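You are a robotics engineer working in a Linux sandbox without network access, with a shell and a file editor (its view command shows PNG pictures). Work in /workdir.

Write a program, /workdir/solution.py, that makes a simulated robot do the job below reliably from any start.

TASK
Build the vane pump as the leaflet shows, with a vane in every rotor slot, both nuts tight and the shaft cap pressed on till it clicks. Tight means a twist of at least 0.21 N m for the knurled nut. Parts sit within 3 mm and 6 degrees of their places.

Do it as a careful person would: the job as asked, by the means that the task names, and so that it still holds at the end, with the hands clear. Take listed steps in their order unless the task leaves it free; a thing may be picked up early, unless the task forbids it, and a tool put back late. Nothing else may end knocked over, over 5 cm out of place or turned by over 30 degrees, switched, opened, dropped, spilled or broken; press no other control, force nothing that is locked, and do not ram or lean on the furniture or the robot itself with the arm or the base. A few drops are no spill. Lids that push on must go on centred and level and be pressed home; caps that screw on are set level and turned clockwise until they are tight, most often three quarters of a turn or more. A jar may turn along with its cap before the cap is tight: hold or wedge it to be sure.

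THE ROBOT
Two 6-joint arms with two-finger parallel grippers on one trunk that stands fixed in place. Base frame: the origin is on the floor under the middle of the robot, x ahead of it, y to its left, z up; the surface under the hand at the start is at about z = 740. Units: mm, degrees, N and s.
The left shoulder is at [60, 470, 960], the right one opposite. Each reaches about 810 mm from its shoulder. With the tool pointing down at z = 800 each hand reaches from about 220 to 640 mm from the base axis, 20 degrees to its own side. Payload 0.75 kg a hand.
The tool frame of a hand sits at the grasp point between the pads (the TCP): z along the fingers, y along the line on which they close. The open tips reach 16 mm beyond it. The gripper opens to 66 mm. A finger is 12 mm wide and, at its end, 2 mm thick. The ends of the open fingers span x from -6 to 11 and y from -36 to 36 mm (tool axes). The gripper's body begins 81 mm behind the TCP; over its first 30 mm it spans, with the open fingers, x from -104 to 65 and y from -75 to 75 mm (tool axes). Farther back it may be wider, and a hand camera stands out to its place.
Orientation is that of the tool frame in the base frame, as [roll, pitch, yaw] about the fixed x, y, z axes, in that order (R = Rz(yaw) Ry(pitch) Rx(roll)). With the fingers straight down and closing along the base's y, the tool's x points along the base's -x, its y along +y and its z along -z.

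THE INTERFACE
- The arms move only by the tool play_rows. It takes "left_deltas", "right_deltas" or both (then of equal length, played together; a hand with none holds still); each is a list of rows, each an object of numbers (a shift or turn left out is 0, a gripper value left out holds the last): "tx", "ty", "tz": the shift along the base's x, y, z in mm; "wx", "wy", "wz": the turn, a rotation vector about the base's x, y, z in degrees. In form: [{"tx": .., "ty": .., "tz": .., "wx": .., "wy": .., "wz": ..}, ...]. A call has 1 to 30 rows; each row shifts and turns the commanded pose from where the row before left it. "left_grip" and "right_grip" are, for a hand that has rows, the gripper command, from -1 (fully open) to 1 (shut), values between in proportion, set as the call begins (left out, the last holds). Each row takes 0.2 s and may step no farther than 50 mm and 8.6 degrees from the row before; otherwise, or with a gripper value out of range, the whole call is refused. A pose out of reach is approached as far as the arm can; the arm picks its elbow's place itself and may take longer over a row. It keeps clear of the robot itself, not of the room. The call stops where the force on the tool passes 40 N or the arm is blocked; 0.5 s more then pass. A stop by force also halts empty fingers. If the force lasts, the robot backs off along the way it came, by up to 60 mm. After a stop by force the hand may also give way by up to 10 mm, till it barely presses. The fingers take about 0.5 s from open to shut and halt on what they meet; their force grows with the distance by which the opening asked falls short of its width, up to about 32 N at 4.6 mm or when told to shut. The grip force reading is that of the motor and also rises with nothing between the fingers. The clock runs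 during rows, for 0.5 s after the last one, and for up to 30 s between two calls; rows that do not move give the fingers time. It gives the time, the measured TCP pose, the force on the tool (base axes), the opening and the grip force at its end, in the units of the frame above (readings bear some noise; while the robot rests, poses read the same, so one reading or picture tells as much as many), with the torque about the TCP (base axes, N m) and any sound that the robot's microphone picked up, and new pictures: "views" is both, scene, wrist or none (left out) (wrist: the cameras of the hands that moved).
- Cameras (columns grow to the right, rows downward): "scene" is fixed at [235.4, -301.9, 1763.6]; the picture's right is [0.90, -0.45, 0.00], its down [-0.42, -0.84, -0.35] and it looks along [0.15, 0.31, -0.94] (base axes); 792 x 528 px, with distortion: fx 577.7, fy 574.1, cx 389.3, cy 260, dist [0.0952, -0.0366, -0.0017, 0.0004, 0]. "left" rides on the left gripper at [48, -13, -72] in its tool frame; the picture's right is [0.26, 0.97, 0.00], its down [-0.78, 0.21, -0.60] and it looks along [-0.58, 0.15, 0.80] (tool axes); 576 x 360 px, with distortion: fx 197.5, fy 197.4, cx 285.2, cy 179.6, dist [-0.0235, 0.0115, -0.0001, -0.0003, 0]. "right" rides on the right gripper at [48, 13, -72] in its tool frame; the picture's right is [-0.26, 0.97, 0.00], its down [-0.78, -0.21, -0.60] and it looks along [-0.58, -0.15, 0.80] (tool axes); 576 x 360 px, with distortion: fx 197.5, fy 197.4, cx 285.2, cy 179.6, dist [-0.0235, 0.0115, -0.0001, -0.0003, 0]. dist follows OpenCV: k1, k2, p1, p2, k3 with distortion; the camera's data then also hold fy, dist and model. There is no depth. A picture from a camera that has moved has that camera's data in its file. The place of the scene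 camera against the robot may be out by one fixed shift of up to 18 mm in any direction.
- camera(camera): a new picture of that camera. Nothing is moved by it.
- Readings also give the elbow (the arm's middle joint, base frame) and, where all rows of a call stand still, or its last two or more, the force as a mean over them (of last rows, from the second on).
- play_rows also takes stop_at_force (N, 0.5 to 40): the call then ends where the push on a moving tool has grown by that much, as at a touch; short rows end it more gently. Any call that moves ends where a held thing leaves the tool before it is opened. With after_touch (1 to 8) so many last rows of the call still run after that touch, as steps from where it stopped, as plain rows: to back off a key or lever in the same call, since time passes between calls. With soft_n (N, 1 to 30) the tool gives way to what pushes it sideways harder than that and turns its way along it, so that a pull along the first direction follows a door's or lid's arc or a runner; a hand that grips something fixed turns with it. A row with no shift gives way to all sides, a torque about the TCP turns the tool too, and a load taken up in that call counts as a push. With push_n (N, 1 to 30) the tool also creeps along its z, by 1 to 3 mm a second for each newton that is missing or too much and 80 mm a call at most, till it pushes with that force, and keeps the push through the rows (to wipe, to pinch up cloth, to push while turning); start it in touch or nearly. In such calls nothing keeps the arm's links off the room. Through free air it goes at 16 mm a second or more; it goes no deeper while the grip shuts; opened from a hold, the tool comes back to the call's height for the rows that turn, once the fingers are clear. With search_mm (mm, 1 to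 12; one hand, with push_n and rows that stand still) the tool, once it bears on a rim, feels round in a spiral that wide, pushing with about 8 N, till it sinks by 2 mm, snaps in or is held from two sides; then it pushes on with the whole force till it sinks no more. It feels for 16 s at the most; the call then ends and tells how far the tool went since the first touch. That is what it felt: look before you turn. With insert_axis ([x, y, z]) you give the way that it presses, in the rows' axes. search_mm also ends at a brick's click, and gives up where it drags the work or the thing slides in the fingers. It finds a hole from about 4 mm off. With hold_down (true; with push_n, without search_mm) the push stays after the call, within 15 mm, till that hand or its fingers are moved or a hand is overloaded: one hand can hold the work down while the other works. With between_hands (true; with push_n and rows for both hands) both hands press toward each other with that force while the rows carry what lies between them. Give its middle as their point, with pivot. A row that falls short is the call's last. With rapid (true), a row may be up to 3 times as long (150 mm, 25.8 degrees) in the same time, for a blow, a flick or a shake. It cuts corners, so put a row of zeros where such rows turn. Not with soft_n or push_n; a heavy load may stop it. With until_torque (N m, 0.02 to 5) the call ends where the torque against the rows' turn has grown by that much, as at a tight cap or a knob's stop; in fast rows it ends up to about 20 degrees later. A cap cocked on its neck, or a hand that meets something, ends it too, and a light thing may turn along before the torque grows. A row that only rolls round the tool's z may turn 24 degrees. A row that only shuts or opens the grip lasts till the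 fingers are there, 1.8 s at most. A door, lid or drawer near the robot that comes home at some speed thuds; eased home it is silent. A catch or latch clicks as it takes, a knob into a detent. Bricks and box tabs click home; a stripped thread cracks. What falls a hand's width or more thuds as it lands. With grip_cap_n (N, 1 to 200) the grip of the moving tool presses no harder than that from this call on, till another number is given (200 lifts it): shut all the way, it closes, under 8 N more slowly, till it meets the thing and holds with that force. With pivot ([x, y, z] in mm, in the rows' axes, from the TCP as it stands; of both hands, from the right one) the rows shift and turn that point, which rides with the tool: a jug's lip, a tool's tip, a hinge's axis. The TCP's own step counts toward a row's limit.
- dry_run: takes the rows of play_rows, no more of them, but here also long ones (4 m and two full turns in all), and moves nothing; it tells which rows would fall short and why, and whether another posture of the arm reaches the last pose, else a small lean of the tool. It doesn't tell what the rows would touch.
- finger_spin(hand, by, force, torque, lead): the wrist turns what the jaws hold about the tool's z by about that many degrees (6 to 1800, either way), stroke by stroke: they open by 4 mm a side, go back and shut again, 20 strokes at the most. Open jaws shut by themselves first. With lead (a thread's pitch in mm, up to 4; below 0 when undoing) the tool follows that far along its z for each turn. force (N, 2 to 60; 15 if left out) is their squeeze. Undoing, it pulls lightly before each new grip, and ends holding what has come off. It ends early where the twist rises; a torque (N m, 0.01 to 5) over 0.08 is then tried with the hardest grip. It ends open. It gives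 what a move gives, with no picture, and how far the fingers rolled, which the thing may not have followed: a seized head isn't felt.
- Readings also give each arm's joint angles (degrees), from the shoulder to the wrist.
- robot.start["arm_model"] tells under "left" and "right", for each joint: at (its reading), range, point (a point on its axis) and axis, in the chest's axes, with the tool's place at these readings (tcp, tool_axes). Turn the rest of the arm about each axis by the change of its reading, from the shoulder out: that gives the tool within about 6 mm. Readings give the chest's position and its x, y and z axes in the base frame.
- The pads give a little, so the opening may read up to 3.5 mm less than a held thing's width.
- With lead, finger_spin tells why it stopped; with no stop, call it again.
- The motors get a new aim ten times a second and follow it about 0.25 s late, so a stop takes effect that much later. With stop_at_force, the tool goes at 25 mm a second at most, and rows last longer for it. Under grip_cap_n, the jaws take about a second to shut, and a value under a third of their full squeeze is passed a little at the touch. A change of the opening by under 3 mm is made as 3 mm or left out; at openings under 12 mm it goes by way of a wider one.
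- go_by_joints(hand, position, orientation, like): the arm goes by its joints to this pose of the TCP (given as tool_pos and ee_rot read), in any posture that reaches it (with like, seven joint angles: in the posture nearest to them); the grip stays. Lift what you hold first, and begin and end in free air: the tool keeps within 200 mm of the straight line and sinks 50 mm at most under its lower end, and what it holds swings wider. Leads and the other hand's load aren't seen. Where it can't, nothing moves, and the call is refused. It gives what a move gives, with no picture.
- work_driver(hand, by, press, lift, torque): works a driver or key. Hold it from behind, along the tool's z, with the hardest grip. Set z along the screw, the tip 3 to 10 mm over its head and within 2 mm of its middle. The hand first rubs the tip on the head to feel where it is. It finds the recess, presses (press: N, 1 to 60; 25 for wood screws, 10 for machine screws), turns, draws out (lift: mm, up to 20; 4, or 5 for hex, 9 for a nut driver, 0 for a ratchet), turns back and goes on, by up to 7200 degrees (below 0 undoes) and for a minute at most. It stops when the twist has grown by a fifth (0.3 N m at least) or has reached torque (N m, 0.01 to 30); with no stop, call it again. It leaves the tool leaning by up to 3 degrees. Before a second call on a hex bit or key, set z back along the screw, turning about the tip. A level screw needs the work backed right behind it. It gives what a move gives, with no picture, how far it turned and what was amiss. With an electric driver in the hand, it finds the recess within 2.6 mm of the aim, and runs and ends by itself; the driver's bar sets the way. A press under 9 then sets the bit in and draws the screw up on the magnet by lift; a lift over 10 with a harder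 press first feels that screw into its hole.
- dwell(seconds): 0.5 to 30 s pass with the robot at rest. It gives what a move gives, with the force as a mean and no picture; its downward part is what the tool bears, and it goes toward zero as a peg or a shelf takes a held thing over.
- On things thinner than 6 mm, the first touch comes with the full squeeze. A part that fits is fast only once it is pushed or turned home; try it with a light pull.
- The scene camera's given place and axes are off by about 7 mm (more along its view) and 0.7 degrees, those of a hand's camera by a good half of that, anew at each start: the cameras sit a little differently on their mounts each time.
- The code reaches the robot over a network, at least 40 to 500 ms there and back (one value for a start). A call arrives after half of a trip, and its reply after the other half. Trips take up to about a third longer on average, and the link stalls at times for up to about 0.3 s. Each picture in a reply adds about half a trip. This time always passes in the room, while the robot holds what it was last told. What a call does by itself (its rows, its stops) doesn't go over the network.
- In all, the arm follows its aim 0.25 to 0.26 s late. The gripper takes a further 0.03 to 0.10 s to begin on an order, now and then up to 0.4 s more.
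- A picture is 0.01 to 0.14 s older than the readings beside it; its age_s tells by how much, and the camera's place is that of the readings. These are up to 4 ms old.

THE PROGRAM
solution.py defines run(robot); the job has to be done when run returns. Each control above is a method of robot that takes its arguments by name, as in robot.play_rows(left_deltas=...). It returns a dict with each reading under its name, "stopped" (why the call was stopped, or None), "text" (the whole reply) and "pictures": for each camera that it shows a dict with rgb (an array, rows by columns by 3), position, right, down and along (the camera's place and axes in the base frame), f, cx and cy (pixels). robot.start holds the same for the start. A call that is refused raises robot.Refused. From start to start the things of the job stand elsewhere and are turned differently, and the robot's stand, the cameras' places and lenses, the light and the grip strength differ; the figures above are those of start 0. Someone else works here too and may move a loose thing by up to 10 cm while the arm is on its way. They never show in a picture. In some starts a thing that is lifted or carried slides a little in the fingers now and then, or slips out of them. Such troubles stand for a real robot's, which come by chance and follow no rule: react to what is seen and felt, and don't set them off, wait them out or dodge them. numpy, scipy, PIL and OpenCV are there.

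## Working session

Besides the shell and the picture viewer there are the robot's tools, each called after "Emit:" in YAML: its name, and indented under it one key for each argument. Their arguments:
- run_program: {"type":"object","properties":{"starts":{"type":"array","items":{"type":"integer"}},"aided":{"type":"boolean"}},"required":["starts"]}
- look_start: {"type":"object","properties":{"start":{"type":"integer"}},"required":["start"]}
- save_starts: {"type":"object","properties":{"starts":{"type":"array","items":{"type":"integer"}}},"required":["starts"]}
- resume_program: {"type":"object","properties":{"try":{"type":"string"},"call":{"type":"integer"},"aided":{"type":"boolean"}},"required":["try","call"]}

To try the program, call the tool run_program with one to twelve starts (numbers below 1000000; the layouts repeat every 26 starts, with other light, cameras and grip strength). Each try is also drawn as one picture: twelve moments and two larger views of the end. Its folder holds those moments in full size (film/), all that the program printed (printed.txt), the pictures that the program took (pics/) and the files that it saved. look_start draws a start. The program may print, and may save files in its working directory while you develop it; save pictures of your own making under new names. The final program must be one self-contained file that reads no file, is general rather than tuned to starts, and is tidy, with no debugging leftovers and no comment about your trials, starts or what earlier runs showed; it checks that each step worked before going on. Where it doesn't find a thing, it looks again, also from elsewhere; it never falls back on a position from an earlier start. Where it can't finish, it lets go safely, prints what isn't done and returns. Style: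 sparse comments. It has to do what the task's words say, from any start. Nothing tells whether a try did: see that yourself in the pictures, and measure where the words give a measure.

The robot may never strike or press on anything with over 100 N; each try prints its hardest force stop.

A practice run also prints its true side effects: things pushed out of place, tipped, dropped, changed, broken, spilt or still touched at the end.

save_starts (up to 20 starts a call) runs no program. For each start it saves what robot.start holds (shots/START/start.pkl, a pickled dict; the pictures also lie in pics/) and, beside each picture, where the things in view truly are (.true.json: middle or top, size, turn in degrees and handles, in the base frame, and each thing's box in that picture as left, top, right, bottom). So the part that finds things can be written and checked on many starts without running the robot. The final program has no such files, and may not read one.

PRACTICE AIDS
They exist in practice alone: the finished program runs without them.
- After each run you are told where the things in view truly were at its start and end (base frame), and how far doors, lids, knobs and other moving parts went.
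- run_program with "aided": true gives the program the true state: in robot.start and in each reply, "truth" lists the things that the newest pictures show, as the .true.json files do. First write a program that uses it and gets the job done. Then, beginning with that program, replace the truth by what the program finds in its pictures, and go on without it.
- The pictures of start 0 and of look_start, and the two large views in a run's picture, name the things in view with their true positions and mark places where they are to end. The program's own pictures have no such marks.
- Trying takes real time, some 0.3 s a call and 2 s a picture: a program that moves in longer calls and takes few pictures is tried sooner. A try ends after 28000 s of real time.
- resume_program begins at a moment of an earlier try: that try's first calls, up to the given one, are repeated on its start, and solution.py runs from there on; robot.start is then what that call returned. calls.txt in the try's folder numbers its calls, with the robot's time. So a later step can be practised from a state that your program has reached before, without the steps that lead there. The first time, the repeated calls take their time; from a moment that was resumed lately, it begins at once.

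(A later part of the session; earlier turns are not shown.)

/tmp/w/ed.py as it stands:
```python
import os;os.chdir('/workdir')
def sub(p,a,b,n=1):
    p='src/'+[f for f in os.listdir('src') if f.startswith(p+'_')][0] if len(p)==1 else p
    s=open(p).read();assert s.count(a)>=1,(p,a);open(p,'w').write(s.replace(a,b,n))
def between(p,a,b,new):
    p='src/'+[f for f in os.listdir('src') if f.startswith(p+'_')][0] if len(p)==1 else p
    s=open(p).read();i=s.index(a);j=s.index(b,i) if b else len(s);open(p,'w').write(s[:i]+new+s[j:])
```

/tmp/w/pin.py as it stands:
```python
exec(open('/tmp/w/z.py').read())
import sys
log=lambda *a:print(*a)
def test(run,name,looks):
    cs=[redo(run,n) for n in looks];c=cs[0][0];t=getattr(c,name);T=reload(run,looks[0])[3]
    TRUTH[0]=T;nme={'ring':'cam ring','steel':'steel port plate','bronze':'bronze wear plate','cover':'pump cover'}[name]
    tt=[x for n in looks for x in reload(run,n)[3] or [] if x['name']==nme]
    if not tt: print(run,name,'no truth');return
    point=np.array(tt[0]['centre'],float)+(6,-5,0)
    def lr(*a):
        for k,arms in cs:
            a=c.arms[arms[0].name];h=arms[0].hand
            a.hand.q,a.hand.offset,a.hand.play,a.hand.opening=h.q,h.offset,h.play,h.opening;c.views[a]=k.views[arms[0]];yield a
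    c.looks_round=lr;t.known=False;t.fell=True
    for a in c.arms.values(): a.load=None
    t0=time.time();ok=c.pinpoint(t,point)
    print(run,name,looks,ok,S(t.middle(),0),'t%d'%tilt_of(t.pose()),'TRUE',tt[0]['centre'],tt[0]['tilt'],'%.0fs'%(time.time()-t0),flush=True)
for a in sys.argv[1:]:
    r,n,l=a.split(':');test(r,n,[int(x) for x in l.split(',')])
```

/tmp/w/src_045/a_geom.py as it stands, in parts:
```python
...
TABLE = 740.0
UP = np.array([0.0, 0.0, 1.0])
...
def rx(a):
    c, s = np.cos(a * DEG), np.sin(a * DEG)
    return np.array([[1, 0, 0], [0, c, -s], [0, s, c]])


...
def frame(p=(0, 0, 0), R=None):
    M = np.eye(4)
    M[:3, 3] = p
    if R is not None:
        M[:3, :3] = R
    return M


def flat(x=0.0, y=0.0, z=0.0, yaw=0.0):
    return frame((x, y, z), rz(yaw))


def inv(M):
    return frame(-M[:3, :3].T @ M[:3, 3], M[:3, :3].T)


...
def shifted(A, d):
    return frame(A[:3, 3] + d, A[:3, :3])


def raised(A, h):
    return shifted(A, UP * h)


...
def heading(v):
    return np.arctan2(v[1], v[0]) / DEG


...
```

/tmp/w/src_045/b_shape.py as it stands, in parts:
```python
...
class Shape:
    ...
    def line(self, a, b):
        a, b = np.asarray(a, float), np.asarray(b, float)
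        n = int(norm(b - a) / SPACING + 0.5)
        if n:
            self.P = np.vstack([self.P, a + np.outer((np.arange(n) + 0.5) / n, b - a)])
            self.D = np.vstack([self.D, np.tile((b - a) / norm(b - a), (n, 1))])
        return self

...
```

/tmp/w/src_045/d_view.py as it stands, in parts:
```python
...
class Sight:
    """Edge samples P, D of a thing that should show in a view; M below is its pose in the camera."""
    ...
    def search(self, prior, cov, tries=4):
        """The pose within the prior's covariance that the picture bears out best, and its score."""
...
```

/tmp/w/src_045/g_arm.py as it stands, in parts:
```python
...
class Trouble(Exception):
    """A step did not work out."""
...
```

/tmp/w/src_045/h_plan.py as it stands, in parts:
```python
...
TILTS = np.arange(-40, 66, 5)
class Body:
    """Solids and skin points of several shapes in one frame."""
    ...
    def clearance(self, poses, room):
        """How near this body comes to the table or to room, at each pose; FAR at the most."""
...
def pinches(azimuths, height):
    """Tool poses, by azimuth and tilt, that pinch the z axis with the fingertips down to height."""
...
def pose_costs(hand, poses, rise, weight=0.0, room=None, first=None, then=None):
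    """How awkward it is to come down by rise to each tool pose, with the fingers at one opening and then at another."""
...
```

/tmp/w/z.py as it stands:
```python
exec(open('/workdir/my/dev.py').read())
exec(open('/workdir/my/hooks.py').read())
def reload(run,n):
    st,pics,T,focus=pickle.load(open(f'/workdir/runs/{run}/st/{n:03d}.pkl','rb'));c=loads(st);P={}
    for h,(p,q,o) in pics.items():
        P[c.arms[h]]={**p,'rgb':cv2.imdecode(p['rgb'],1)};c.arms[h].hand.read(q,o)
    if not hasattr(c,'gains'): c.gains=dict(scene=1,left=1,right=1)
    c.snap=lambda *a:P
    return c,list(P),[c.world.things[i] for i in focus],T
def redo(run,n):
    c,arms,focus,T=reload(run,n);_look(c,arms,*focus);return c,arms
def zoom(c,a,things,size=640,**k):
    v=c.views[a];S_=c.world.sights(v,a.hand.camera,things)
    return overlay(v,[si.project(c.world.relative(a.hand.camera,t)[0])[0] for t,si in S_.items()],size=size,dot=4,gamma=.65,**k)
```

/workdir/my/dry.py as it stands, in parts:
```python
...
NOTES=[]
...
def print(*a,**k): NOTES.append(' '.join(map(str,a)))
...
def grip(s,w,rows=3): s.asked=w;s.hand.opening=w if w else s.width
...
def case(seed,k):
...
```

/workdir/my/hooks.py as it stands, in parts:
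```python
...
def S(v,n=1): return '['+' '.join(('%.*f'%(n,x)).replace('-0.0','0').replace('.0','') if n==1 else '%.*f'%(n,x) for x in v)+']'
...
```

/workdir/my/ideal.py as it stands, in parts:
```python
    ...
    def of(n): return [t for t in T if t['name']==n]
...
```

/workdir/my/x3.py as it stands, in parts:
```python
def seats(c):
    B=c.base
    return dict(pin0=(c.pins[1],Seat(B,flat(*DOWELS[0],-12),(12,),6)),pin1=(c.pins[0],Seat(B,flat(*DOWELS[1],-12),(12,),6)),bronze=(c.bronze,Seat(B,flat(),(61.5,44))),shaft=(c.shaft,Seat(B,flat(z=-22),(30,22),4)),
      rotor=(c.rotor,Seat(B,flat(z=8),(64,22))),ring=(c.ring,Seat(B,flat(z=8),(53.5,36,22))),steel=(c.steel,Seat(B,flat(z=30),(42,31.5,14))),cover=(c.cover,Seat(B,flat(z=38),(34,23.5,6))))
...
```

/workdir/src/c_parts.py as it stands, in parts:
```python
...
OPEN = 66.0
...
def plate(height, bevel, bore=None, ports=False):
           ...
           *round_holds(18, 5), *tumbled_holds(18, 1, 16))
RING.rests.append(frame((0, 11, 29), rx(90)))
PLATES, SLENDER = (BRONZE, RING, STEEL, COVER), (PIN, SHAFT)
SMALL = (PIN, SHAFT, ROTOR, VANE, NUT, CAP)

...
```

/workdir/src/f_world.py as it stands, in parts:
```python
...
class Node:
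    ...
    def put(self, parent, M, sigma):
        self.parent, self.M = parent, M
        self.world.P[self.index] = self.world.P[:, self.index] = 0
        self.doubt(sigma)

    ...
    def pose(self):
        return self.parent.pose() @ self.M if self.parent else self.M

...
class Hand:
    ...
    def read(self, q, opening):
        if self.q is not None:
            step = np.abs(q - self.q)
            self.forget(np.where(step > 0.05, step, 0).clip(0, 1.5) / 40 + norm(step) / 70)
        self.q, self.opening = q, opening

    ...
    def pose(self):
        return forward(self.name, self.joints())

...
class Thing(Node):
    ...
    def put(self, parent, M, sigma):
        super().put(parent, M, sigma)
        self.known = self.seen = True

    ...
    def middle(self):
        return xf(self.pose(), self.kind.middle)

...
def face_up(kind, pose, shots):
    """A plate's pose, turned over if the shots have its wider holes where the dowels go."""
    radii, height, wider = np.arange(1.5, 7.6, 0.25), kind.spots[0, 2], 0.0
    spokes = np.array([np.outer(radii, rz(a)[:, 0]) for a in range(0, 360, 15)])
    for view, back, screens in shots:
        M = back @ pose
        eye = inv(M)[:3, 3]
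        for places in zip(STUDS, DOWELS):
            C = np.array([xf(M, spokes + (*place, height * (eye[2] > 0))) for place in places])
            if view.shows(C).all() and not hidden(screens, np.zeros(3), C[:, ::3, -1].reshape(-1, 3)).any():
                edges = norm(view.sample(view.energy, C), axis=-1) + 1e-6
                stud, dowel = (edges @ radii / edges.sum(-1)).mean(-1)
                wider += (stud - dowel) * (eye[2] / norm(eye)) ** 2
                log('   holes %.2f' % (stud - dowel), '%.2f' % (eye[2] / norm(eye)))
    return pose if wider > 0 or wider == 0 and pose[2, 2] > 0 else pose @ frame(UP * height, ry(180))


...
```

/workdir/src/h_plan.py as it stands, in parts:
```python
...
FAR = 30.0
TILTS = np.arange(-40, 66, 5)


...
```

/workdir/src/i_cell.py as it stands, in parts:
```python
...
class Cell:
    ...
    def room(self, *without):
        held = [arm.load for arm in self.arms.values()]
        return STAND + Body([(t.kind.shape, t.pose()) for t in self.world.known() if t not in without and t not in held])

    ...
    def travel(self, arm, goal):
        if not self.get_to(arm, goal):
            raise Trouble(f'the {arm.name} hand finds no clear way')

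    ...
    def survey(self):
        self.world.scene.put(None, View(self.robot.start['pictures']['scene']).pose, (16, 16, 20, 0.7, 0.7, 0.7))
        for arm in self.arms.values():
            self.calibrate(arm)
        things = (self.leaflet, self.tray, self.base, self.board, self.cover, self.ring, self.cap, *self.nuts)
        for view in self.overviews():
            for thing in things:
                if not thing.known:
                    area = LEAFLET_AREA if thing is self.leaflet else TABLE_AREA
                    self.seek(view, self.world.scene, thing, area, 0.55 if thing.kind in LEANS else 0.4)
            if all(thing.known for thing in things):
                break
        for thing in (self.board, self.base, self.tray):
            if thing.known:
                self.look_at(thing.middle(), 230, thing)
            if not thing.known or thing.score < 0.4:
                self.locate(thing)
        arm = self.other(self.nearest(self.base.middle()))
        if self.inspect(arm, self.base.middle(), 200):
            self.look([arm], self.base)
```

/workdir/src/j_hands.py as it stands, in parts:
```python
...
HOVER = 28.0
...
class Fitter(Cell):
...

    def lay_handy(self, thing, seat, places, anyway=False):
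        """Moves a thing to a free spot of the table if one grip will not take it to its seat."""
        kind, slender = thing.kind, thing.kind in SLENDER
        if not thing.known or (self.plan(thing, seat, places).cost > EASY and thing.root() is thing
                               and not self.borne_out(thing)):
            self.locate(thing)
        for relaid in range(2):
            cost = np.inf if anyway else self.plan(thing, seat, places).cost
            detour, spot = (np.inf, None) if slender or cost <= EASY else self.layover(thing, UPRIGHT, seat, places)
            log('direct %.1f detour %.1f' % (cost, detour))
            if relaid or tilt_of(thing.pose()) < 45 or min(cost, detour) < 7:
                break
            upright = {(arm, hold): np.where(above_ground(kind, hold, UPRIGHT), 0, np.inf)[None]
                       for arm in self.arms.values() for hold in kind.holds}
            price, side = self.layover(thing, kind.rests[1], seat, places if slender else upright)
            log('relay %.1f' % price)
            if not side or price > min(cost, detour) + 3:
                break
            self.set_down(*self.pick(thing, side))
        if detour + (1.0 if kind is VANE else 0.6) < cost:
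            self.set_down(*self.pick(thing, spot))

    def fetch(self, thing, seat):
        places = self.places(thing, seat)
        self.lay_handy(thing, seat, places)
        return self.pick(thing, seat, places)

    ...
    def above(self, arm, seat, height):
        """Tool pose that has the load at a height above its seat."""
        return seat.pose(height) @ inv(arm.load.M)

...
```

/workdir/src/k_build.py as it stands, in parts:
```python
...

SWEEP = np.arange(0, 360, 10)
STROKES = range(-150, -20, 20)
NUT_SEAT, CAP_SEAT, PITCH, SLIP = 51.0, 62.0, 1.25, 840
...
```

```bash
cd /workdir; export OMP_NUM_THREADS=1; python - <<'E'
exec(open('/tmp/w/ed.py').read())
sub('f','''        M = back @ pose
        eye = inv(M)[:3, 3]
        for places''','''        M = Sight.of(view, kind.shape, back @ pose, screens).search(back @ pose, np.diag([3, 3, 3, 2, 2, 2]) ** 2)[0]
        eye = inv(M)[:3, 3]
        for places''')
E
(timeout 550 python /tmp/w/pin.py 045_start221:ring:109,110 040_start219:ring:98,99  040_start208:bronze:10,11 040_start208:ring:274,275  > /tmp/w/o1.txt 2>&1 &  timeout 550 python /tmp/w/pin.py 040_start208:cover:325,326 040_start213:ring:117,118 040_start213:steel:145,146   > /tmp/w/o2.txt 2>&1; wait); cat /tmp/w/o1.txt /tmp/w/o2.txt | grep -v ' look \|fits'; cat my/dry.py my/ideal.py my/x10.py my/x4.py
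```

```text
   holes -0.44 -0.59
045_start221 ring [109, 110] True [378 223 769] t89 TRUE [379.0, 230.0, 769.0] 90 5s
   holes -0.72 0.83
   holes -0.49 0.83
   holes -1.01 0.81
   holes -1.02 0.81
040_start219 ring [98, 99] True [332 157 748] t177 TRUE [331.0, 152.0, 751.0] 180 6s
   holes 0.63 0.63
   holes 0.78 0.63
   holes 0.72 0.68
   holes 0.87 0.68
040_start208 bronze [10, 11] True [561 71 749] t10 TRUE [566.0, 73.0, 751.0] 10 6s
   holes 0.46 0.68
   holes -0.35 0.68
   holes 0.69 0.68
   holes 0.36 0.68
040_start208 ring [274, 275] True [398 152 760] t11 TRUE [400.0, 160.0, 761.0] 12 9s
   holes 0.51 0.61
   holes 0.37 0.61
   holes 1.39 0.94
040_start208 cover [325, 326] True [410 259 759] t13 TRUE [408.0, 264.0, 761.0] 14 4s
   holes -0.67 -0.97
   holes -0.52 -0.96
040_start213 ring [117, 118] True [341 448 760] t0 TRUE [344.0, 453.0, 756.0] 6 5s
   holes 1.47 0.72
   holes 0.63 0.80
   holes 1.62 0.80
040_start213 steel [145, 146] True [518 252 752] t13 TRUE [523.0, 261.0, 756.0] 14 5s
# dry.py what seed0 seed1 : plans whole steps on ideal layouts with loose things displaced; the arms simply go where they are told
exec(open('/tmp/w/z.py').read());exec(open('/workdir/my/ideal.py').read())
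NOTES=[]
def log(*a):
    if str(a[0]).startswith(('direct','relay')): NOTES.append(a[0])
import builtins
def print(*a,**k): NOTES.append(' '.join(map(str,a)))
def follow(s,path,*a,**o):
    for q in path:
        if s.burden(q)>STALL+10 and q[1]<s.hand.q[1]-.5: NOTES.append('STALL%.0f'%s.burden(q))
        s.hand.q=s.aim=np.array(q)
    s.hand.opening=max(s.asked,s.hold.width if s.load else 0);return {'stopped':None,'text':''}
Arm.follow=follow;Arm.relax=lambda s:None;Arm.settle=lambda s,*a:None
def grip(s,w,rows=3): s.asked=w;s.hand.opening=w if w else s.width
Arm.grip=grip;Arm.spans=lambda s,w:setattr(s,'width',w) or setattr(s.hand,'opening',w) or True;Arm.width=10
def look(c,arms,*f,**k):
    for t in c.world.things: t.score,t.size=.9,100
Cell.look=look;Cell.identify=lambda *a:True;Fitter.flush=lambda *a:True
def locate(c,t): t.known=True
Cell.locate=locate
exec(os.environ.get('X',''))
def scatter(c,t,rng):
    M=t.M
    for _ in range(200):
        a=rng.uniform(0,6.28);r=rng.uniform(40,100);t.M=flat(M[0,3]+r*np.cos(a),M[1,3]+r*np.sin(a),TABLE,yaw_of(M))
        if t.M[0,3]>270 and t.M[0,3]<680 and Body([(t.kind.shape,np.eye(4))]).clearance(raised(t.M,5)[None],c.room(t))[0]>4: return
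    t.M=M
def built(c,upto):
    for name,step,t in c.steps()[:upto]:
        if t.kind is VANE: t.put(c.rotor,dataclasses.replace(c.slot(c.vanes.index(t))).M,IN_PLACE)
        elif step!=c.square_rotor: t.put(c.base,c.seats[t].M if t.kind is not NUT else flat(*c.seats[t].M[:2,3],NUT_SEAT),IN_PLACE)
def case(seed,k):
    rng=np.random.default_rng(seed);c=ideal(seed%26,Builder);name,step,t=c.steps()[k]
    if not t.known: return None
    for h,a in c.arms.items(): a.hand.q=a.aim=inverse(h,home_pose(h))
    built(c,k)
    if seed>=26:
        if t.parent: t.put(None,t.pose(),IN_PLACE)
        scatter(c,t,rng)
    return c,name,t
if __name__=='__main__':
  for k in map(int,sys.argv[1].split(',')):
    n=0
    for seed in range(int(sys.argv[2]),int(sys.argv[3])):
        r=case(seed,k)
        if not r: continue
        c,name,t=r;NOTES.clear();at=S(t.middle()[:2],0);n+=1
        try:
            arm,seat=c.fetch(t,c.seats[t]);c.travel(arm,c.above(arm,seat,seat.entries[0]+HOVER));bad=any('STALL' in x for x in NOTES)
        except Trouble as e: NOTES.append('TROUBLE '+str(e));bad=True
        if bad: builtins.print(k,seed,at,'B',S(c.base.M[:2,3],0),'; '.join(dict.fromkeys(NOTES))[:200],flush=True)
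    builtins.print('step',k,n,'cases',flush=True)
# a Cell with things at their true places (exec after dev.py and hooks.py)
def ideal(s,cls=None):
    st=pickle.load(open(f'/workdir/shots/{s}/start.pkl','rb'))
    class R: start=st
    c=(cls or Fitter)(R);T=truth(s)
    def of(n): return [t for t in T if t['name']==n]
    def put(t,d):
        t.put(None,flat(*d['centre'][:2],d['centre'][2]-t.kind.middle[2],d['yaw']),IN_PLACE)
    B=pickle.load(open('/workdir/my/bases.pkl','rb'))[s]
    c.base.put(None,flat(B[0],B[1],BODY_TOP,B[2]),IN_PLACE)
    sh=of('pump shaft')[0];M=flat(*sh['centre'][:2],TABLE,sh['yaw'])@flat(0,-39);c.tray.put(None,M,IN_PLACE)
    for t,(_,m) in zip(c.pins+[c.shaft,c.rotor]+c.vanes,TRAY_PLACES): t.put(c.tray,m,IN_PLACE)
    b=of('bronze wear plate')[0];M=flat(*b['centre'][:2],TABLE,b['yaw'])@flat(-65,52);c.board.put(None,M,IN_PLACE)
    for t,(_,m) in zip((c.bronze,c.steel),BOARD_PLACES): t.put(c.board,m,IN_PLACE)
    for t,n,k in ((c.ring,'cam ring',0),(c.cover,'pump cover',0),(c.cap,'shaft cap',0),(c.nuts[0],'knurled nut',0),(c.nuts[1],'knurled nut',1)):
        if len(of(n))>k: put(t,of(n)[k])
    for t in (c.ring,c.cover):
        lean(t,[o for o in (c.base,c.board,c.tray,c.bronze,c.steel)])
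    st=pickle.load(open('/workdir/my/leaf.pkl','rb')).get(s) if os.path.exists('/workdir/my/leaf.pkl') else None
    if st is not None: c.leaflet.put(None,st,IN_PLACE)
    return c
def lean(t,others):
    P=np.array([p for p in grid(np.linspace(-48,48,49),np.linspace(-29,29,30),[0]) if t.kind.shape.solids[0].distance(np.array([p[0],p[1],5.]))<.1])
    W=xf(t.M,P);h=np.full(len(P),TABLE)
    for s_ in [s_ for o in others for s_ in o.solids()]:
        for z in np.arange(741,768.,1):
            h=np.where(s_.distance(np.c_[W[:,:2],0*h+z])<=.01,np.maximum(h,z),h)
    a,b=np.meshgrid(np.arange(-25,25.1,.5),np.arange(-25,25.1,.5));a,b=a.ravel(),b.ravel()
    z=(h[None]-np.sin(a*DEG)[:,None]*P[:,1]+np.sin(b*DEG)[:,None]*P[:,0]).max(1)+.002*(abs(a)+abs(b));i=z.argmin()
    t.M=flat(*t.M[:2,3],z[i],yaw_of(t.M))@frame(R=rx(a[i])@ry(b[i]))
exec(open('/workdir/my/x4.py').read())
rng=np.random.default_rng(START);TOSSED=set();_go=Cell.go
TOSS=(BRONZE,SHAFT,ROTOR,RING,STEEL,COVER,NUT)
def go(c,arm,goal):
    t=arm.load
    if t and t.kind in TOSS and t not in TOSSED and c.ready and norm((goal-arm.pose())[:3,3])>100 and arm.burden(arm.hand.joints())<HEAVY:
        corners=find_way(arm,goal,c.room()+arm_body(c.other(arm)))
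        if corners is not None:
            TOSSED.add(t);path=joint_path(corners);arm.follow(path[:max(1,int(rng.uniform(.15,.85)*len(path)))])
            log('PRINT TOSS',t.kind.name,S(t.middle(),0));arm.grip(arm.hold.width+14,3);arm.grip(0,4);raise Trouble('tossed')
    return _go(c,arm,goal)
Cell.go=go
_recover=Fitter.recover
def recover(c,t):
    _recover(c,t);log('PRINT FOUND',t.known,S(t.middle(),0),'t%d'%tilt_of(t.pose()),true_of(t.kind.name,t.middle()))
Fitter.recover=recover
def run(robot):
    c=Builder(Spy(robot));c.ready=False
    try:
        c.prepare();mark(c,'survey');c.ready=True
        for i,(name,step,thing) in enumerate(c.steps()):
            if i in (2,3,4,5,13,14,15):
                try: c.do(name,c.start_nut if i==15 else step,thing)
                except Exception:
                    log('FAILED',name,traceback.format_exc())
                    if any(a.load for a in c.arms.values()) or i==3: mark(c,'s%02d'%i);break
                    if thing.kind in PLATES:
                        for u in (c.ring,c.steel,c.cover,c.rotor,*c.nuts):
                            s=c.seats[u]
                            if s.M[2,3]>c.seats[thing].M[2,3] and u.kind is not NUT: s.M=raised(s.M,-thing.kind.spots[0,2]);s.entries=tuple(np.add(s.entries,thing.kind.spots[0,2]))
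                mark(c,'s%02d'%i)
        c.withdraw()
    except Exception: log(traceback.format_exc())
    mark(c,'end')
def todo(c,names=None,first=0):
    for i,(name,step,thing) in enumerate(c.steps()):
        if i>=first and (names is None or i in names):
            try: c.do(name,step,thing)
            except Exception:
                log('FAILED',name,traceback.format_exc());mark(c,'s%02d'%i);return
            mark(c,'s%02d'%i)
PLAN={}
def run(robot):
    c=Builder(Spy(robot))
    try:
        c.prepare();mark(c,'survey');todo(c,PLAN.get(START));c.withdraw()
    except Exception: log(traceback.format_exc())
    mark(c,'end')
```

```bash
cd /workdir; cat src/g_arm.py; sed -n 1,119p src/a_geom.py | grep -n "^def \|^[A-Z]"; grep -n "^def \|^[A-Z]" src/e_kin.py src/b_shape.py
```

```text
# ---------------------------------------------------------------- moving a soft arm

ROW_KEYS = ('tx', 'ty', 'tz', 'wx', 'wy', 'wz')
JOINT_PACE = np.array([3.6, 3.6, 4.5, 7.5, 6.5, 7.5])
GIVE = np.array([0.0, 0.22, 0.25, 2.0, 1.0, 0.0])


class Trouble(Exception):
    """A step did not work out."""


class Lost(Trouble):
    """A thing cannot be found."""


class Arm:
    """Aims each joint beyond its goal by its droop and its friction band, both learnt as it moves."""

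    def __init__(self, cell, name):
        self.cell, self.name, self.hand = cell, name, cell.world.hands[name]
        self.command = self.aim = None
        self.load, self.hold, self.weight, self.asked, self.phase = None, None, 0.0, OPEN, 0.0
        self.lag = np.array([[0, -1.1, -0.43, 0, 0, 0], [0.08, 0.92, 0.45, 0.2, 0.2, 0.2], [0, 3.6, 0, 0, 0, 0]]).T
        self.lag_cov = np.array([np.diag(d) ** 2 for d in [(0.03, 0.03, 0), (0.3, 0.12, 1), (0.2, 0.1, 0)] + [(0.06, 0.06, 0)] * 3])

    def pose(self):
        return self.hand.pose()

    def take(self, reply):
        R = Rotation.from_euler('xyz', reply[self.name + '_ee_rot'], degrees=True).as_matrix()
        self.reading = frame(reply[self.name + '_tool_pos'], R)
        q = inverse(self.name, self.reading)
        if np.isnan(q).any():
            q = np.array(reply[self.name + '_joint angles'], float)[[0, 1, 3, 4, 5, 6]]
        self.hand.read(q, reply[self.name + '_opening'])
        if self.aim is None:
            self.command, self.aim = self.reading, q

    def jump(self, goal):
        """Goes to a pose by the robot's own planner, which also makes the commanded pose known."""
        q = inverse(self.name, goal)
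        euler = Rotation.from_matrix(goal[:3, :3]).as_euler('xyz', degrees=True)
        reply = self.cell.take(self.cell.robot.go_by_joints(
            hand=self.name, position=goal[:3, 3].tolist(), orientation=euler.tolist(), like=np.insert(q, 2, 0).tolist()))
        self.command, self.aim = (self.reading, self.hand.q) if reply['stopped'] else (goal, q)

    def settle(self, *aims):
        """Makes the commanded pose known again; a stop, or a row that falls short, leaves it elsewhere than asked."""
        for aim in (*aims, self.hand.q + self.droop(self.hand.q), self.hand.q):
            try:
                return self.jump(forward(self.name, aim))
            except self.cell.robot.Refused:
                self.command, self.aim = self.reading, self.hand.q

    def stretch(self, q):
        return jacobian(self.name, q, xf(forward(self.name, q), (0, 0, -150)))[2, 1] / DEG / 1000 + 0.49

    def droop(self, q, push=0.0):
        """Aim minus angle at which the joints rest while the tool presses down with push."""
        levers = jacobian(self.name, q, xf(forward(self.name, q), PINCH))[2] / DEG / 1000
        return self.lag[:, 0] + self.lag[:, 2] * self.stretch(q) + GIVE * levers * (0.6 * self.weight - push)

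    def burden(self, q):
        return burden(self.name, forward(self.name, q), self.weight)

    def paced(self, path):
        """The path with more steps where the shoulder bears much."""
        out, at = [], self.hand.joints()
        for q in path:
            up, down = (np.interp(self.burden(q), (890, 915, HEAVY - 1, HEAVY), paces)
                        for paces in ((5, 1, 0.6, 0.2), (9, 9, 9, 0.7)))
            n = int(max((at[1] - q[1]) / up, (q[1] - at[1]) / down)) + 1
            out += [at + (q - at) * (k + 1) / n for k in range(n)]
            at = q
        return np.array(out)

    def play(self, aims, **options):
        rows, at = [], self.command
        for aim in aims:
            goal = forward(self.name, aim)
            d = delta(at, goal)
            n = int(max(norm(d[:3]) / 49, norm(d[3:]) / 8.5)) + 1
            rows += [dict(zip(ROW_KEYS, (d / n).tolist()))] * n
            at = goal
        for i in range(0, len(rows), 30):
            reply = self.cell.take(self.cell.robot.play_rows(**{self.name + '_deltas': rows[i:i + 30]}, **options))
            if reply['stopped'] or 'out of reach' in reply['text']:
                self.settle()
                return reply
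        self.command, self.aim = at, aims[-1]
        return reply

    def follow(self, path, free=True, push=0.0, wait=0, **options):
        """Moves through true joint angles after wait rows; a move that meets nothing (free) teaches the lag."""
        start, band = self.hand.q, self.lag[:, 1]
        rest = start + self.droop(start, push)
        at, aim, way, run, aims = start, np.clip(self.aim, rest - band, rest + band), np.zeros(6), np.zeros(6), []
        for q in self.paced(path) - self.hand.error():
            moves = np.abs(q - at) > 0.03
            run = np.where(moves, np.abs(q - at) + run * (np.sign(q - at) == way), run)
            way = np.where(moves, np.sign(q - at), way)
            if not aims and np.abs(rest + way * band - aim)[moves].max(initial=0) > 0.3:
                aims.append(np.where(moves, rest + 0.8 * way * band, aim))
            aim, at = np.where(moves, q + self.droop(q, push) + way * band, aim), np.where(moves, q, at)
            aims.append(aim)
        reply = self.play([np.clip(self.aim, rest - band, rest + band)] * wait + aims, **options)
        miss = at - self.hand.q
        self.lag_cov[1:3, 0, 0] += 0.0004 + (0.002 * norm((at - start)[:3])) ** 2
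        way[1] *= way[1] > 0 or self.burden(at) < HEAVY
        if free and not reply['stopped'] and np.abs(miss).max() < 1.3:
            for j in np.flatnonzero((run * way ** 2 > 0.8) | ((self.hand.q - start) * way > 0.25)):
                H, P = np.array([1, way[j], self.stretch(at)]), self.lag_cov[j]
                gain = P @ H / (H @ P @ H + (0.12, 0.13, 0.22, 0.22, 0.22, 0.25)[j] ** 2)
                self.lag[j] += gain * miss[j]
                P -= np.outer(gain, H @ P)
            self.lag[:, 1] = self.lag[:, 1].clip(0, (0.5, 1.8, 0.9, 0.6, 0.6, 0.6))
        return reply

    def straight(self, goal, step=20.0):
        """Joint angles along the straight way to goal, or None where the arm can't follow it."""
        start = self.pose()
        d = delta(start, goal)
        n = int(max(norm(d[:3]) / step, norm(d[3:]) / 5)) + 1
        poses = np.array([moved(start, d * k / n) for k in range(n + 1)])
        path = inverse(self.name, poses)
        for k in np.flatnonzero(burden(self.name, poses[1:], self.weight) > STALL):
            if path[k + 1, 1] < path[k, 1]:
                path[k + 1] = by_elbow(self.name, poses[k + 1], path[k, 1])
        with np.errstate(invalid='ignore'):
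            fine = (path[1:] > LOWEST - (0, 0, 9, 3, 4, 3)).all() and (path[1:] < HIGHEST + 2).all()
        return path[1:] if fine and np.abs(np.diff(path, axis=0)).max() < 40 else None

    def line(self, goal, step=20.0, free=True, **options):
        path = self.straight(goal, step)
        if path is None:
            raise Trouble(f'the {self.name} hand cannot reach where it has to go')
        return self.follow(path, free, **options)

    def trim(self, goal, point=PINCH, across=0.6, height=1.5, tries=3, free=True):
        """Brings a point of the tool to where goal has it, with the lighter joints as far as they will do."""
        for _ in range(tries):
            pose, q = self.pose(), self.hand.joints()
            d = np.r_[xf(goal, point) - xf(pose, point), delta(pose, goal)[3:]]
            if norm(d[:2]) < across and abs(d[2]) < height and norm(d[3:]) < 1.5:
                return
            J = jacobian(self.name, q, xf(pose, point))
            weights = np.array([8, 8, 4 * across / height, 1, 1, 1])
            stalled = self.burden(q) > STALL and inverse(self.name, goal)[1] < q[1]
            for joints in ([3, 4, 5], [2, 3, 4, 5], [0, 2, 3, 4, 5]):
                dq = np.zeros(6)
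                A = J[:, joints] * weights[:, None]
                dq[joints] = np.linalg.solve(A.T @ A + np.eye(len(joints)) * 0.3, A.T @ (d * weights))
                left = d - J @ dq
                if (norm(left[:2]) < 0.5 * across and abs(left[2]) < 0.8 * height and norm(left[3:]) < 1.3
                        or stalled and 0 in joints):
                    self.follow([q + dq], free)
                    break
            else:
                self.line(goal, 6, free)

    def sway(self, start, goal, point, radius, twist=0.0, pace=0.7, push=0.0):
        """Creeps from start to goal while the light joints take a point of the tool round in small circles."""
        d = delta(start, goal)
        n = int(np.clip(norm(d[:3]) / pace, 5, 20))
        path = inverse(self.name, np.array([moved(start, d * min(k / n, 1)) for k in range(1, n + 2)]))
        if np.isnan(path).any():
            raise Trouble(f'the {self.name} hand cannot reach where it has to go')
        light, weights = [0, 3, 4, 5], np.array([1, 1, 0.1, 0.5, 0.5, 1.5])
        J = jacobian(self.name, path[0], xf(start, point))[:, light] * weights[:, None]
        self.phase += 2.4
        for k, a in enumerate(self.phase + 1.25 * np.arange(n)):
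            want = np.array([radius * np.cos(a), radius * np.sin(a), 0, 0, 0, twist * np.sin(0.6 * a)]) * weights
            path[k, light] += np.linalg.solve(J.T @ J + 0.05 * np.eye(4), J.T @ want)
        return self.follow(path, False, push)

    def relax(self):
        """Sets each aim where its joint neither pushes nor pulls."""
        return self.play([self.hand.q + self.droop(self.hand.q)])

    def fingers(self, opening):
        """The option that sends the fingers to an opening as a move begins."""
        self.asked = opening
        return {self.name + '_grip': float(np.clip(1 - opening / 33, -1, 1))}

    def grip(self, opening, rows=3):
        self.play([self.aim] * rows, **self.fingers(opening))
        return self.hand.opening

    def spans(self, width):
        return -3.8 < self.hand.opening - width < 2.5

    def take_up(self, thing, hold):
        """Notes that the shut fingers have squared the thing up and carry it."""
        M = inv(self.pose()) @ thing.pose()
        y = M[1, :3]
        if hold.curved:
            face = np.r_[y[:2] / norm(y[:2]), 0]
        else:
            face = np.eye(3)[np.argmax(np.abs(y))] * np.sign(y[np.argmax(np.abs(y))])
        M = frame(PINCH, turn(np.cross(M[:3, :3] @ face, (0, 1, 0)) / DEG)) @ frame(-PINCH) @ M
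        M[1, 3] -= xf(M, (hold.x * np.sign(xf(inv(M), PINCH)[0]) * hold.suits(UPRIGHT), 0, 0))[1]
        thing.put(self.hand, M, pinch_doubt(M, 1.0, 2.5))
        self.load, self.hold, self.weight = thing, hold, thing.kind.weight
        self.lag_cov[1:3, 0, 0] += (0.06 * self.weight) ** 2

    def drop(self):
        self.lag_cov[1:3, 0, 0] += (0.06 * self.weight) ** 2
        self.load, self.weight = None, 0.0


def pinch_doubt(M, slide, pivot, width=OPEN):
    """Covariance of a thing, at M in the tool, that may slide and pivot between the pads; a thin one stays square."""
    A, rock = adjoint(inv(M) @ frame(PINCH)), 0.35 * min(width / 25, 1)
    return A @ np.diag([slide, 0.85 * rock * slide, slide, rock * pivot, pivot, rock * pivot]) ** 2 @ A.T
16:TABLE = 740.0
17:UP = np.array([0.0, 0.0, 1.0])
18:DEG = np.pi / 180
22:def rx(a):
27:def ry(a):
32:def rz(a):
37:def frame(p=(0, 0, 0), R=None):
45:def flat(x=0.0, y=0.0, z=0.0, yaw=0.0):
49:def inv(M):
53:def xf(M, P):
57:def turn(w):
61:def delta(A, B):
67:def moved(A, d):
71:def nudge(d):
75:def local_delta(A, B):
79:def shifted(A, d):
83:def raised(A, h):
87:def skew(v):
91:def adjoint(M):
99:def wrap(a, period=360):
103:def heading(v):
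107:def yaw_of(M):
111:def tilt_of(M):
115:def tool(p, azimuth, tilt):
src/e_kin.py:3:SIDES = {'left': 1, 'right': -1}
src/e_kin.py:4:LOWEST = np.array([-120, -70, 25, -170, 12, -170.0])
src/e_kin.py:5:HIGHEST = np.array([120, 68.5, 170, 170, 122, 170.0])
src/e_kin.py:6:CRANK, BONE, WRIST = 59.55, 300.0, 199.8
src/e_kin.py:7:FLANGE = ry(90)
src/e_kin.py:8:HEAVY, STALL = 940.0, 980.0
src/e_kin.py:11:def shoulder(hand):
src/e_kin.py:15:def chain(hand, q):
src/e_kin.py:29:def forward(hand, q):
src/e_kin.py:33:def jacobian(hand, q, point):
src/e_kin.py:39:def inverse(hand, M):
src/e_kin.py:56:def burden(hand, M, weight):
src/e_kin.py:64:def by_elbow(hand, M, lean):
src/e_kin.py:72:def strain(q):
src/b_shape.py:3:SPACING = 2.0
src/b_shape.py:4:FAN = np.arange(16) * np.pi / 8
src/b_shape.py:5:FACES = np.vstack([np.c_[np.cos(FAN), np.sin(FAN), 0 * FAN], UP, -UP])
src/b_shape.py:27:def hidden(solids, eye, P):
```

```bash
cd /workdir; export OMP_NUM_THREADS=1; python - <<'E'
exec(open('/tmp/w/ed.py').read())
sub('c',"RING.rests.append(frame((0, 11, 29), rx(90)))\n","RING.rests.append(frame((0, 11, 29), rx(90)))\nCOVER.rests.append(frame((0, 9, 29), rx(90)))\n")
sub('j','''    def lay_handy(self, thing, seat, places, anyway=False):
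''','''    def topple(self, plate):
        """Pushes a plate that stands on its long edge over onto its foot, and finds it again."""
        push = -45 * plate.pose()[:3, 2] * (1, 1, 0)
        starts = flat(*(plate.middle() - 0.6 * push)[:2], TABLE) @ pinches(SWEEP, 46).reshape(-1, 4, 4)
        costs = {arm: pose_costs(arm.name, starts, 35 * UP, 0, self.room(), 0, 0)
                 + pose_costs(arm.name, frame(push) @ starts, 35 * UP, 0, self.room(plate), 0, 0) for arm in self.arms.values()}
        arm = min(costs, key=lambda a: costs[a].min())
        if costs[arm].min() == np.inf:
            raise Trouble(f'no hand can lay the {plate.kind.name} flat')
        start = starts[costs[arm].argmin()]
        self.travel(arm, raised(start, 35))
        arm.grip(0, 4)
        for shift in (0 * push, push, push + 35 * UP):
            arm.line(shifted(start, shift), 5, free=False)
        arm.grip(OPEN)
        plate.put(None, shifted(plate.pose(), push), np.zeros(6))
        self.locate(plate)

    def lay_handy(self, thing, seat, places, anyway=False):
''')
sub('j','''            self.locate(thing)
        for relaid in range(2):''','''            self.locate(thing)
        if kind in PLATES and abs(thing.pose()[2, 1]) > 0.8:
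            self.topple(thing)
        for relaid in range(2):''')
sub('k',"SWEEP = np.arange(0, 360, 10)\n","")
sub('h',"TILTS = np.arange(-40, 66, 5)\n","SWEEP, TILTS = np.arange(0, 360, 10), np.arange(-40, 66, 5)\n")
E
cat > /tmp/w/dry2.py <<'E'
# dry2.py step rest seed0 seed1: plates in other rests
__name__='x'
exec(open('/workdir/my/dry.py').read())
k,ri=int(sys.argv[1]),int(sys.argv[2]);ok=n=0
def locate(c,t):
    t.known=True
    if abs(t.pose()[2,1])>.8 and getattr(c,'tp',0): t.M=flat(*t.middle()[:2],TABLE,heading(t.pose()[:3,0]))
Cell.locate=locate
_tp=Fitter.topple
def tp(c,t): c.tp=1;NOTES.append('topple');_tp(c,t)
Fitter.topple=tp
for seed in range(int(sys.argv[3]),int(sys.argv[4])):
    r=case(seed,k)
    if not r: continue
    c,name,t=r;NOTES.clear();rng=np.random.default_rng(seed);t.fell=True
    for _ in range(200):
        p=c.base.middle()+(t.middle()-c.base.middle())*rng.uniform(.3,1)+rng.normal(0,40,3)
        M=flat(*p[:2],TABLE,rng.uniform(0,360))@t.kind.rests[ri]
        if 260<p[0]<600 and Body([(t.kind.shape,np.eye(4))]).clearance(raised(M,5)[None],c.room(t))[0]>4: break
    t.M=M;at=S(t.middle()[:2],0);n+=1;t0=time.time()
    try:
        arm,seat=c.fetch(t,c.seats[t]);c.travel(arm,c.above(arm,seat,seat.entries[0]+HOVER));ok+=1
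    except Trouble as e: NOTES.append('TROUBLE '+str(e))
    builtins.print(k,ri,seed,at,'; '.join(dict.fromkeys(NOTES))[:160],'%.0fs'%(time.time()-t0),flush=True)
builtins.print('step',k,'rest',ri,ok,'of',n)
E
(for r in 3 2; do timeout 270 python /tmp/w/dry2.py 5 $r 26 36; done > /tmp/w/o1.txt 2>&1 & for a in "5 1" "13 2"; do timeout 270 python /tmp/w/dry2.py $a 26 36; done > /tmp/w/o2.txt 2>&1; wait); cat /tmp/w/o1.txt /tmp/w/o2.txt
```

```text
5 3 26 [371 120] topple; direct 1.4 detour 1.5 4s
5 3 27 [523 238] topple; direct inf detour 2.4 4s
5 3 28 [577 213] topple; direct 2.1 detour 2.8 3s
5 3 29 [361 256] topple; direct 1.5 detour 1.4 4s
5 3 30 [361 192] topple; direct 4.7 detour 1.6 4s
5 3 31 [335 437] topple; direct 1.7 detour 1.8 3s
5 3 32 [343 257] topple; direct 0.7 detour inf 3s
5 3 33 [314 288] topple; direct 5.8 detour 1.8 3s
5 3 34 [386 200] topple; direct 0.7 detour inf 3s
5 3 35 [271 449] topple; direct inf detour 3.3 4s
step 5 rest 3 10 of 10
5 2 26 [371 120] direct inf detour inf; relay 0.7; direct inf detour 1.9 3s
5 2 27 [523 238] direct inf detour inf; relay 1.1; direct inf detour 1.2 4s
5 2 28 [577 213] direct inf detour inf; relay 1.1; direct inf detour 1.9 3s
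5 2 29 [361 256] direct inf detour inf; relay 0.9; direct inf detour 2.4 11s
5 2 30 [361 192] direct inf detour inf; relay 0.8; direct inf detour 2.5 6s
5 2 31 [335 437] direct inf detour inf; relay 1.0; direct inf detour 1.6 10s
5 2 32 [343 257] direct inf detour inf; relay 0.9; direct inf detour 1.3 4s
5 2 33 [314 288] direct inf detour inf; relay 1.4; direct inf detour 1.9 2s
5 2 34 [362 133] direct inf detour inf; relay 0.9; direct inf detour 1.8 10s
5 2 35 [271 449] direct inf detour inf; relay 1.1; direct inf detour 1.8 3s
step 5 rest 2 10 of 10
5 1 26 [371 120] direct inf detour 1.8 2s
5 1 27 [479 249] direct inf detour 1.3 2s
5 1 28 [577 213] direct inf detour inf; relay 1.2; direct inf detour 1.9 3s
5 1 29 [449 115] direct inf detour 2.4 2s
5 1 30 [361 192] direct inf detour 2.2 3s
5 1 31 [335 437] direct inf detour 1.4 2s
5 1 32 [363 333] direct inf detour inf; relay 0.6; direct inf detour 1.4 3s
5 1 33 [384 214] direct inf detour 2.3 3s
5 1 34 [386 200] direct inf detour 1.3 2s
5 1 35 [364 125] direct inf detour 4.6 13s
step 5 rest 1 10 of 10
13 2 26 [590 78] direct inf detour inf; relay 1.1; direct inf detour 1.7 10s
13 2 27 [575 227] direct inf detour inf; relay 2.0; direct inf detour 1.5 9s
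13 2 28 [569 219] direct inf detour inf; relay 2.0; direct inf detour 1.8 7s
13 2 29 [549 66] direct inf detour inf; relay inf; TROUBLE no hand can take the steel plate to its place 0s
13 2 30 [587 78] direct inf detour inf; relay 1.1; direct inf detour 1.8 8s
13 2 31 [538 234] direct inf detour inf; relay 1.2; direct inf detour 1.5 10s
13 2 32 [555 225] direct inf detour inf; relay inf; TROUBLE no hand can take the steel plate to its place 0s
13 2 33 [568 84] direct inf detour inf; relay inf; TROUBLE no hand can take the steel plate to its place 0s
13 2 34 [475 217] direct inf detour inf; relay 2.0; direct inf detour 1.4 11s
13 2 35 [583 42] direct inf detour inf; relay inf; TROUBLE no hand can take the steel plate to its place 0s
step 13 rest 2 6 of 10
```

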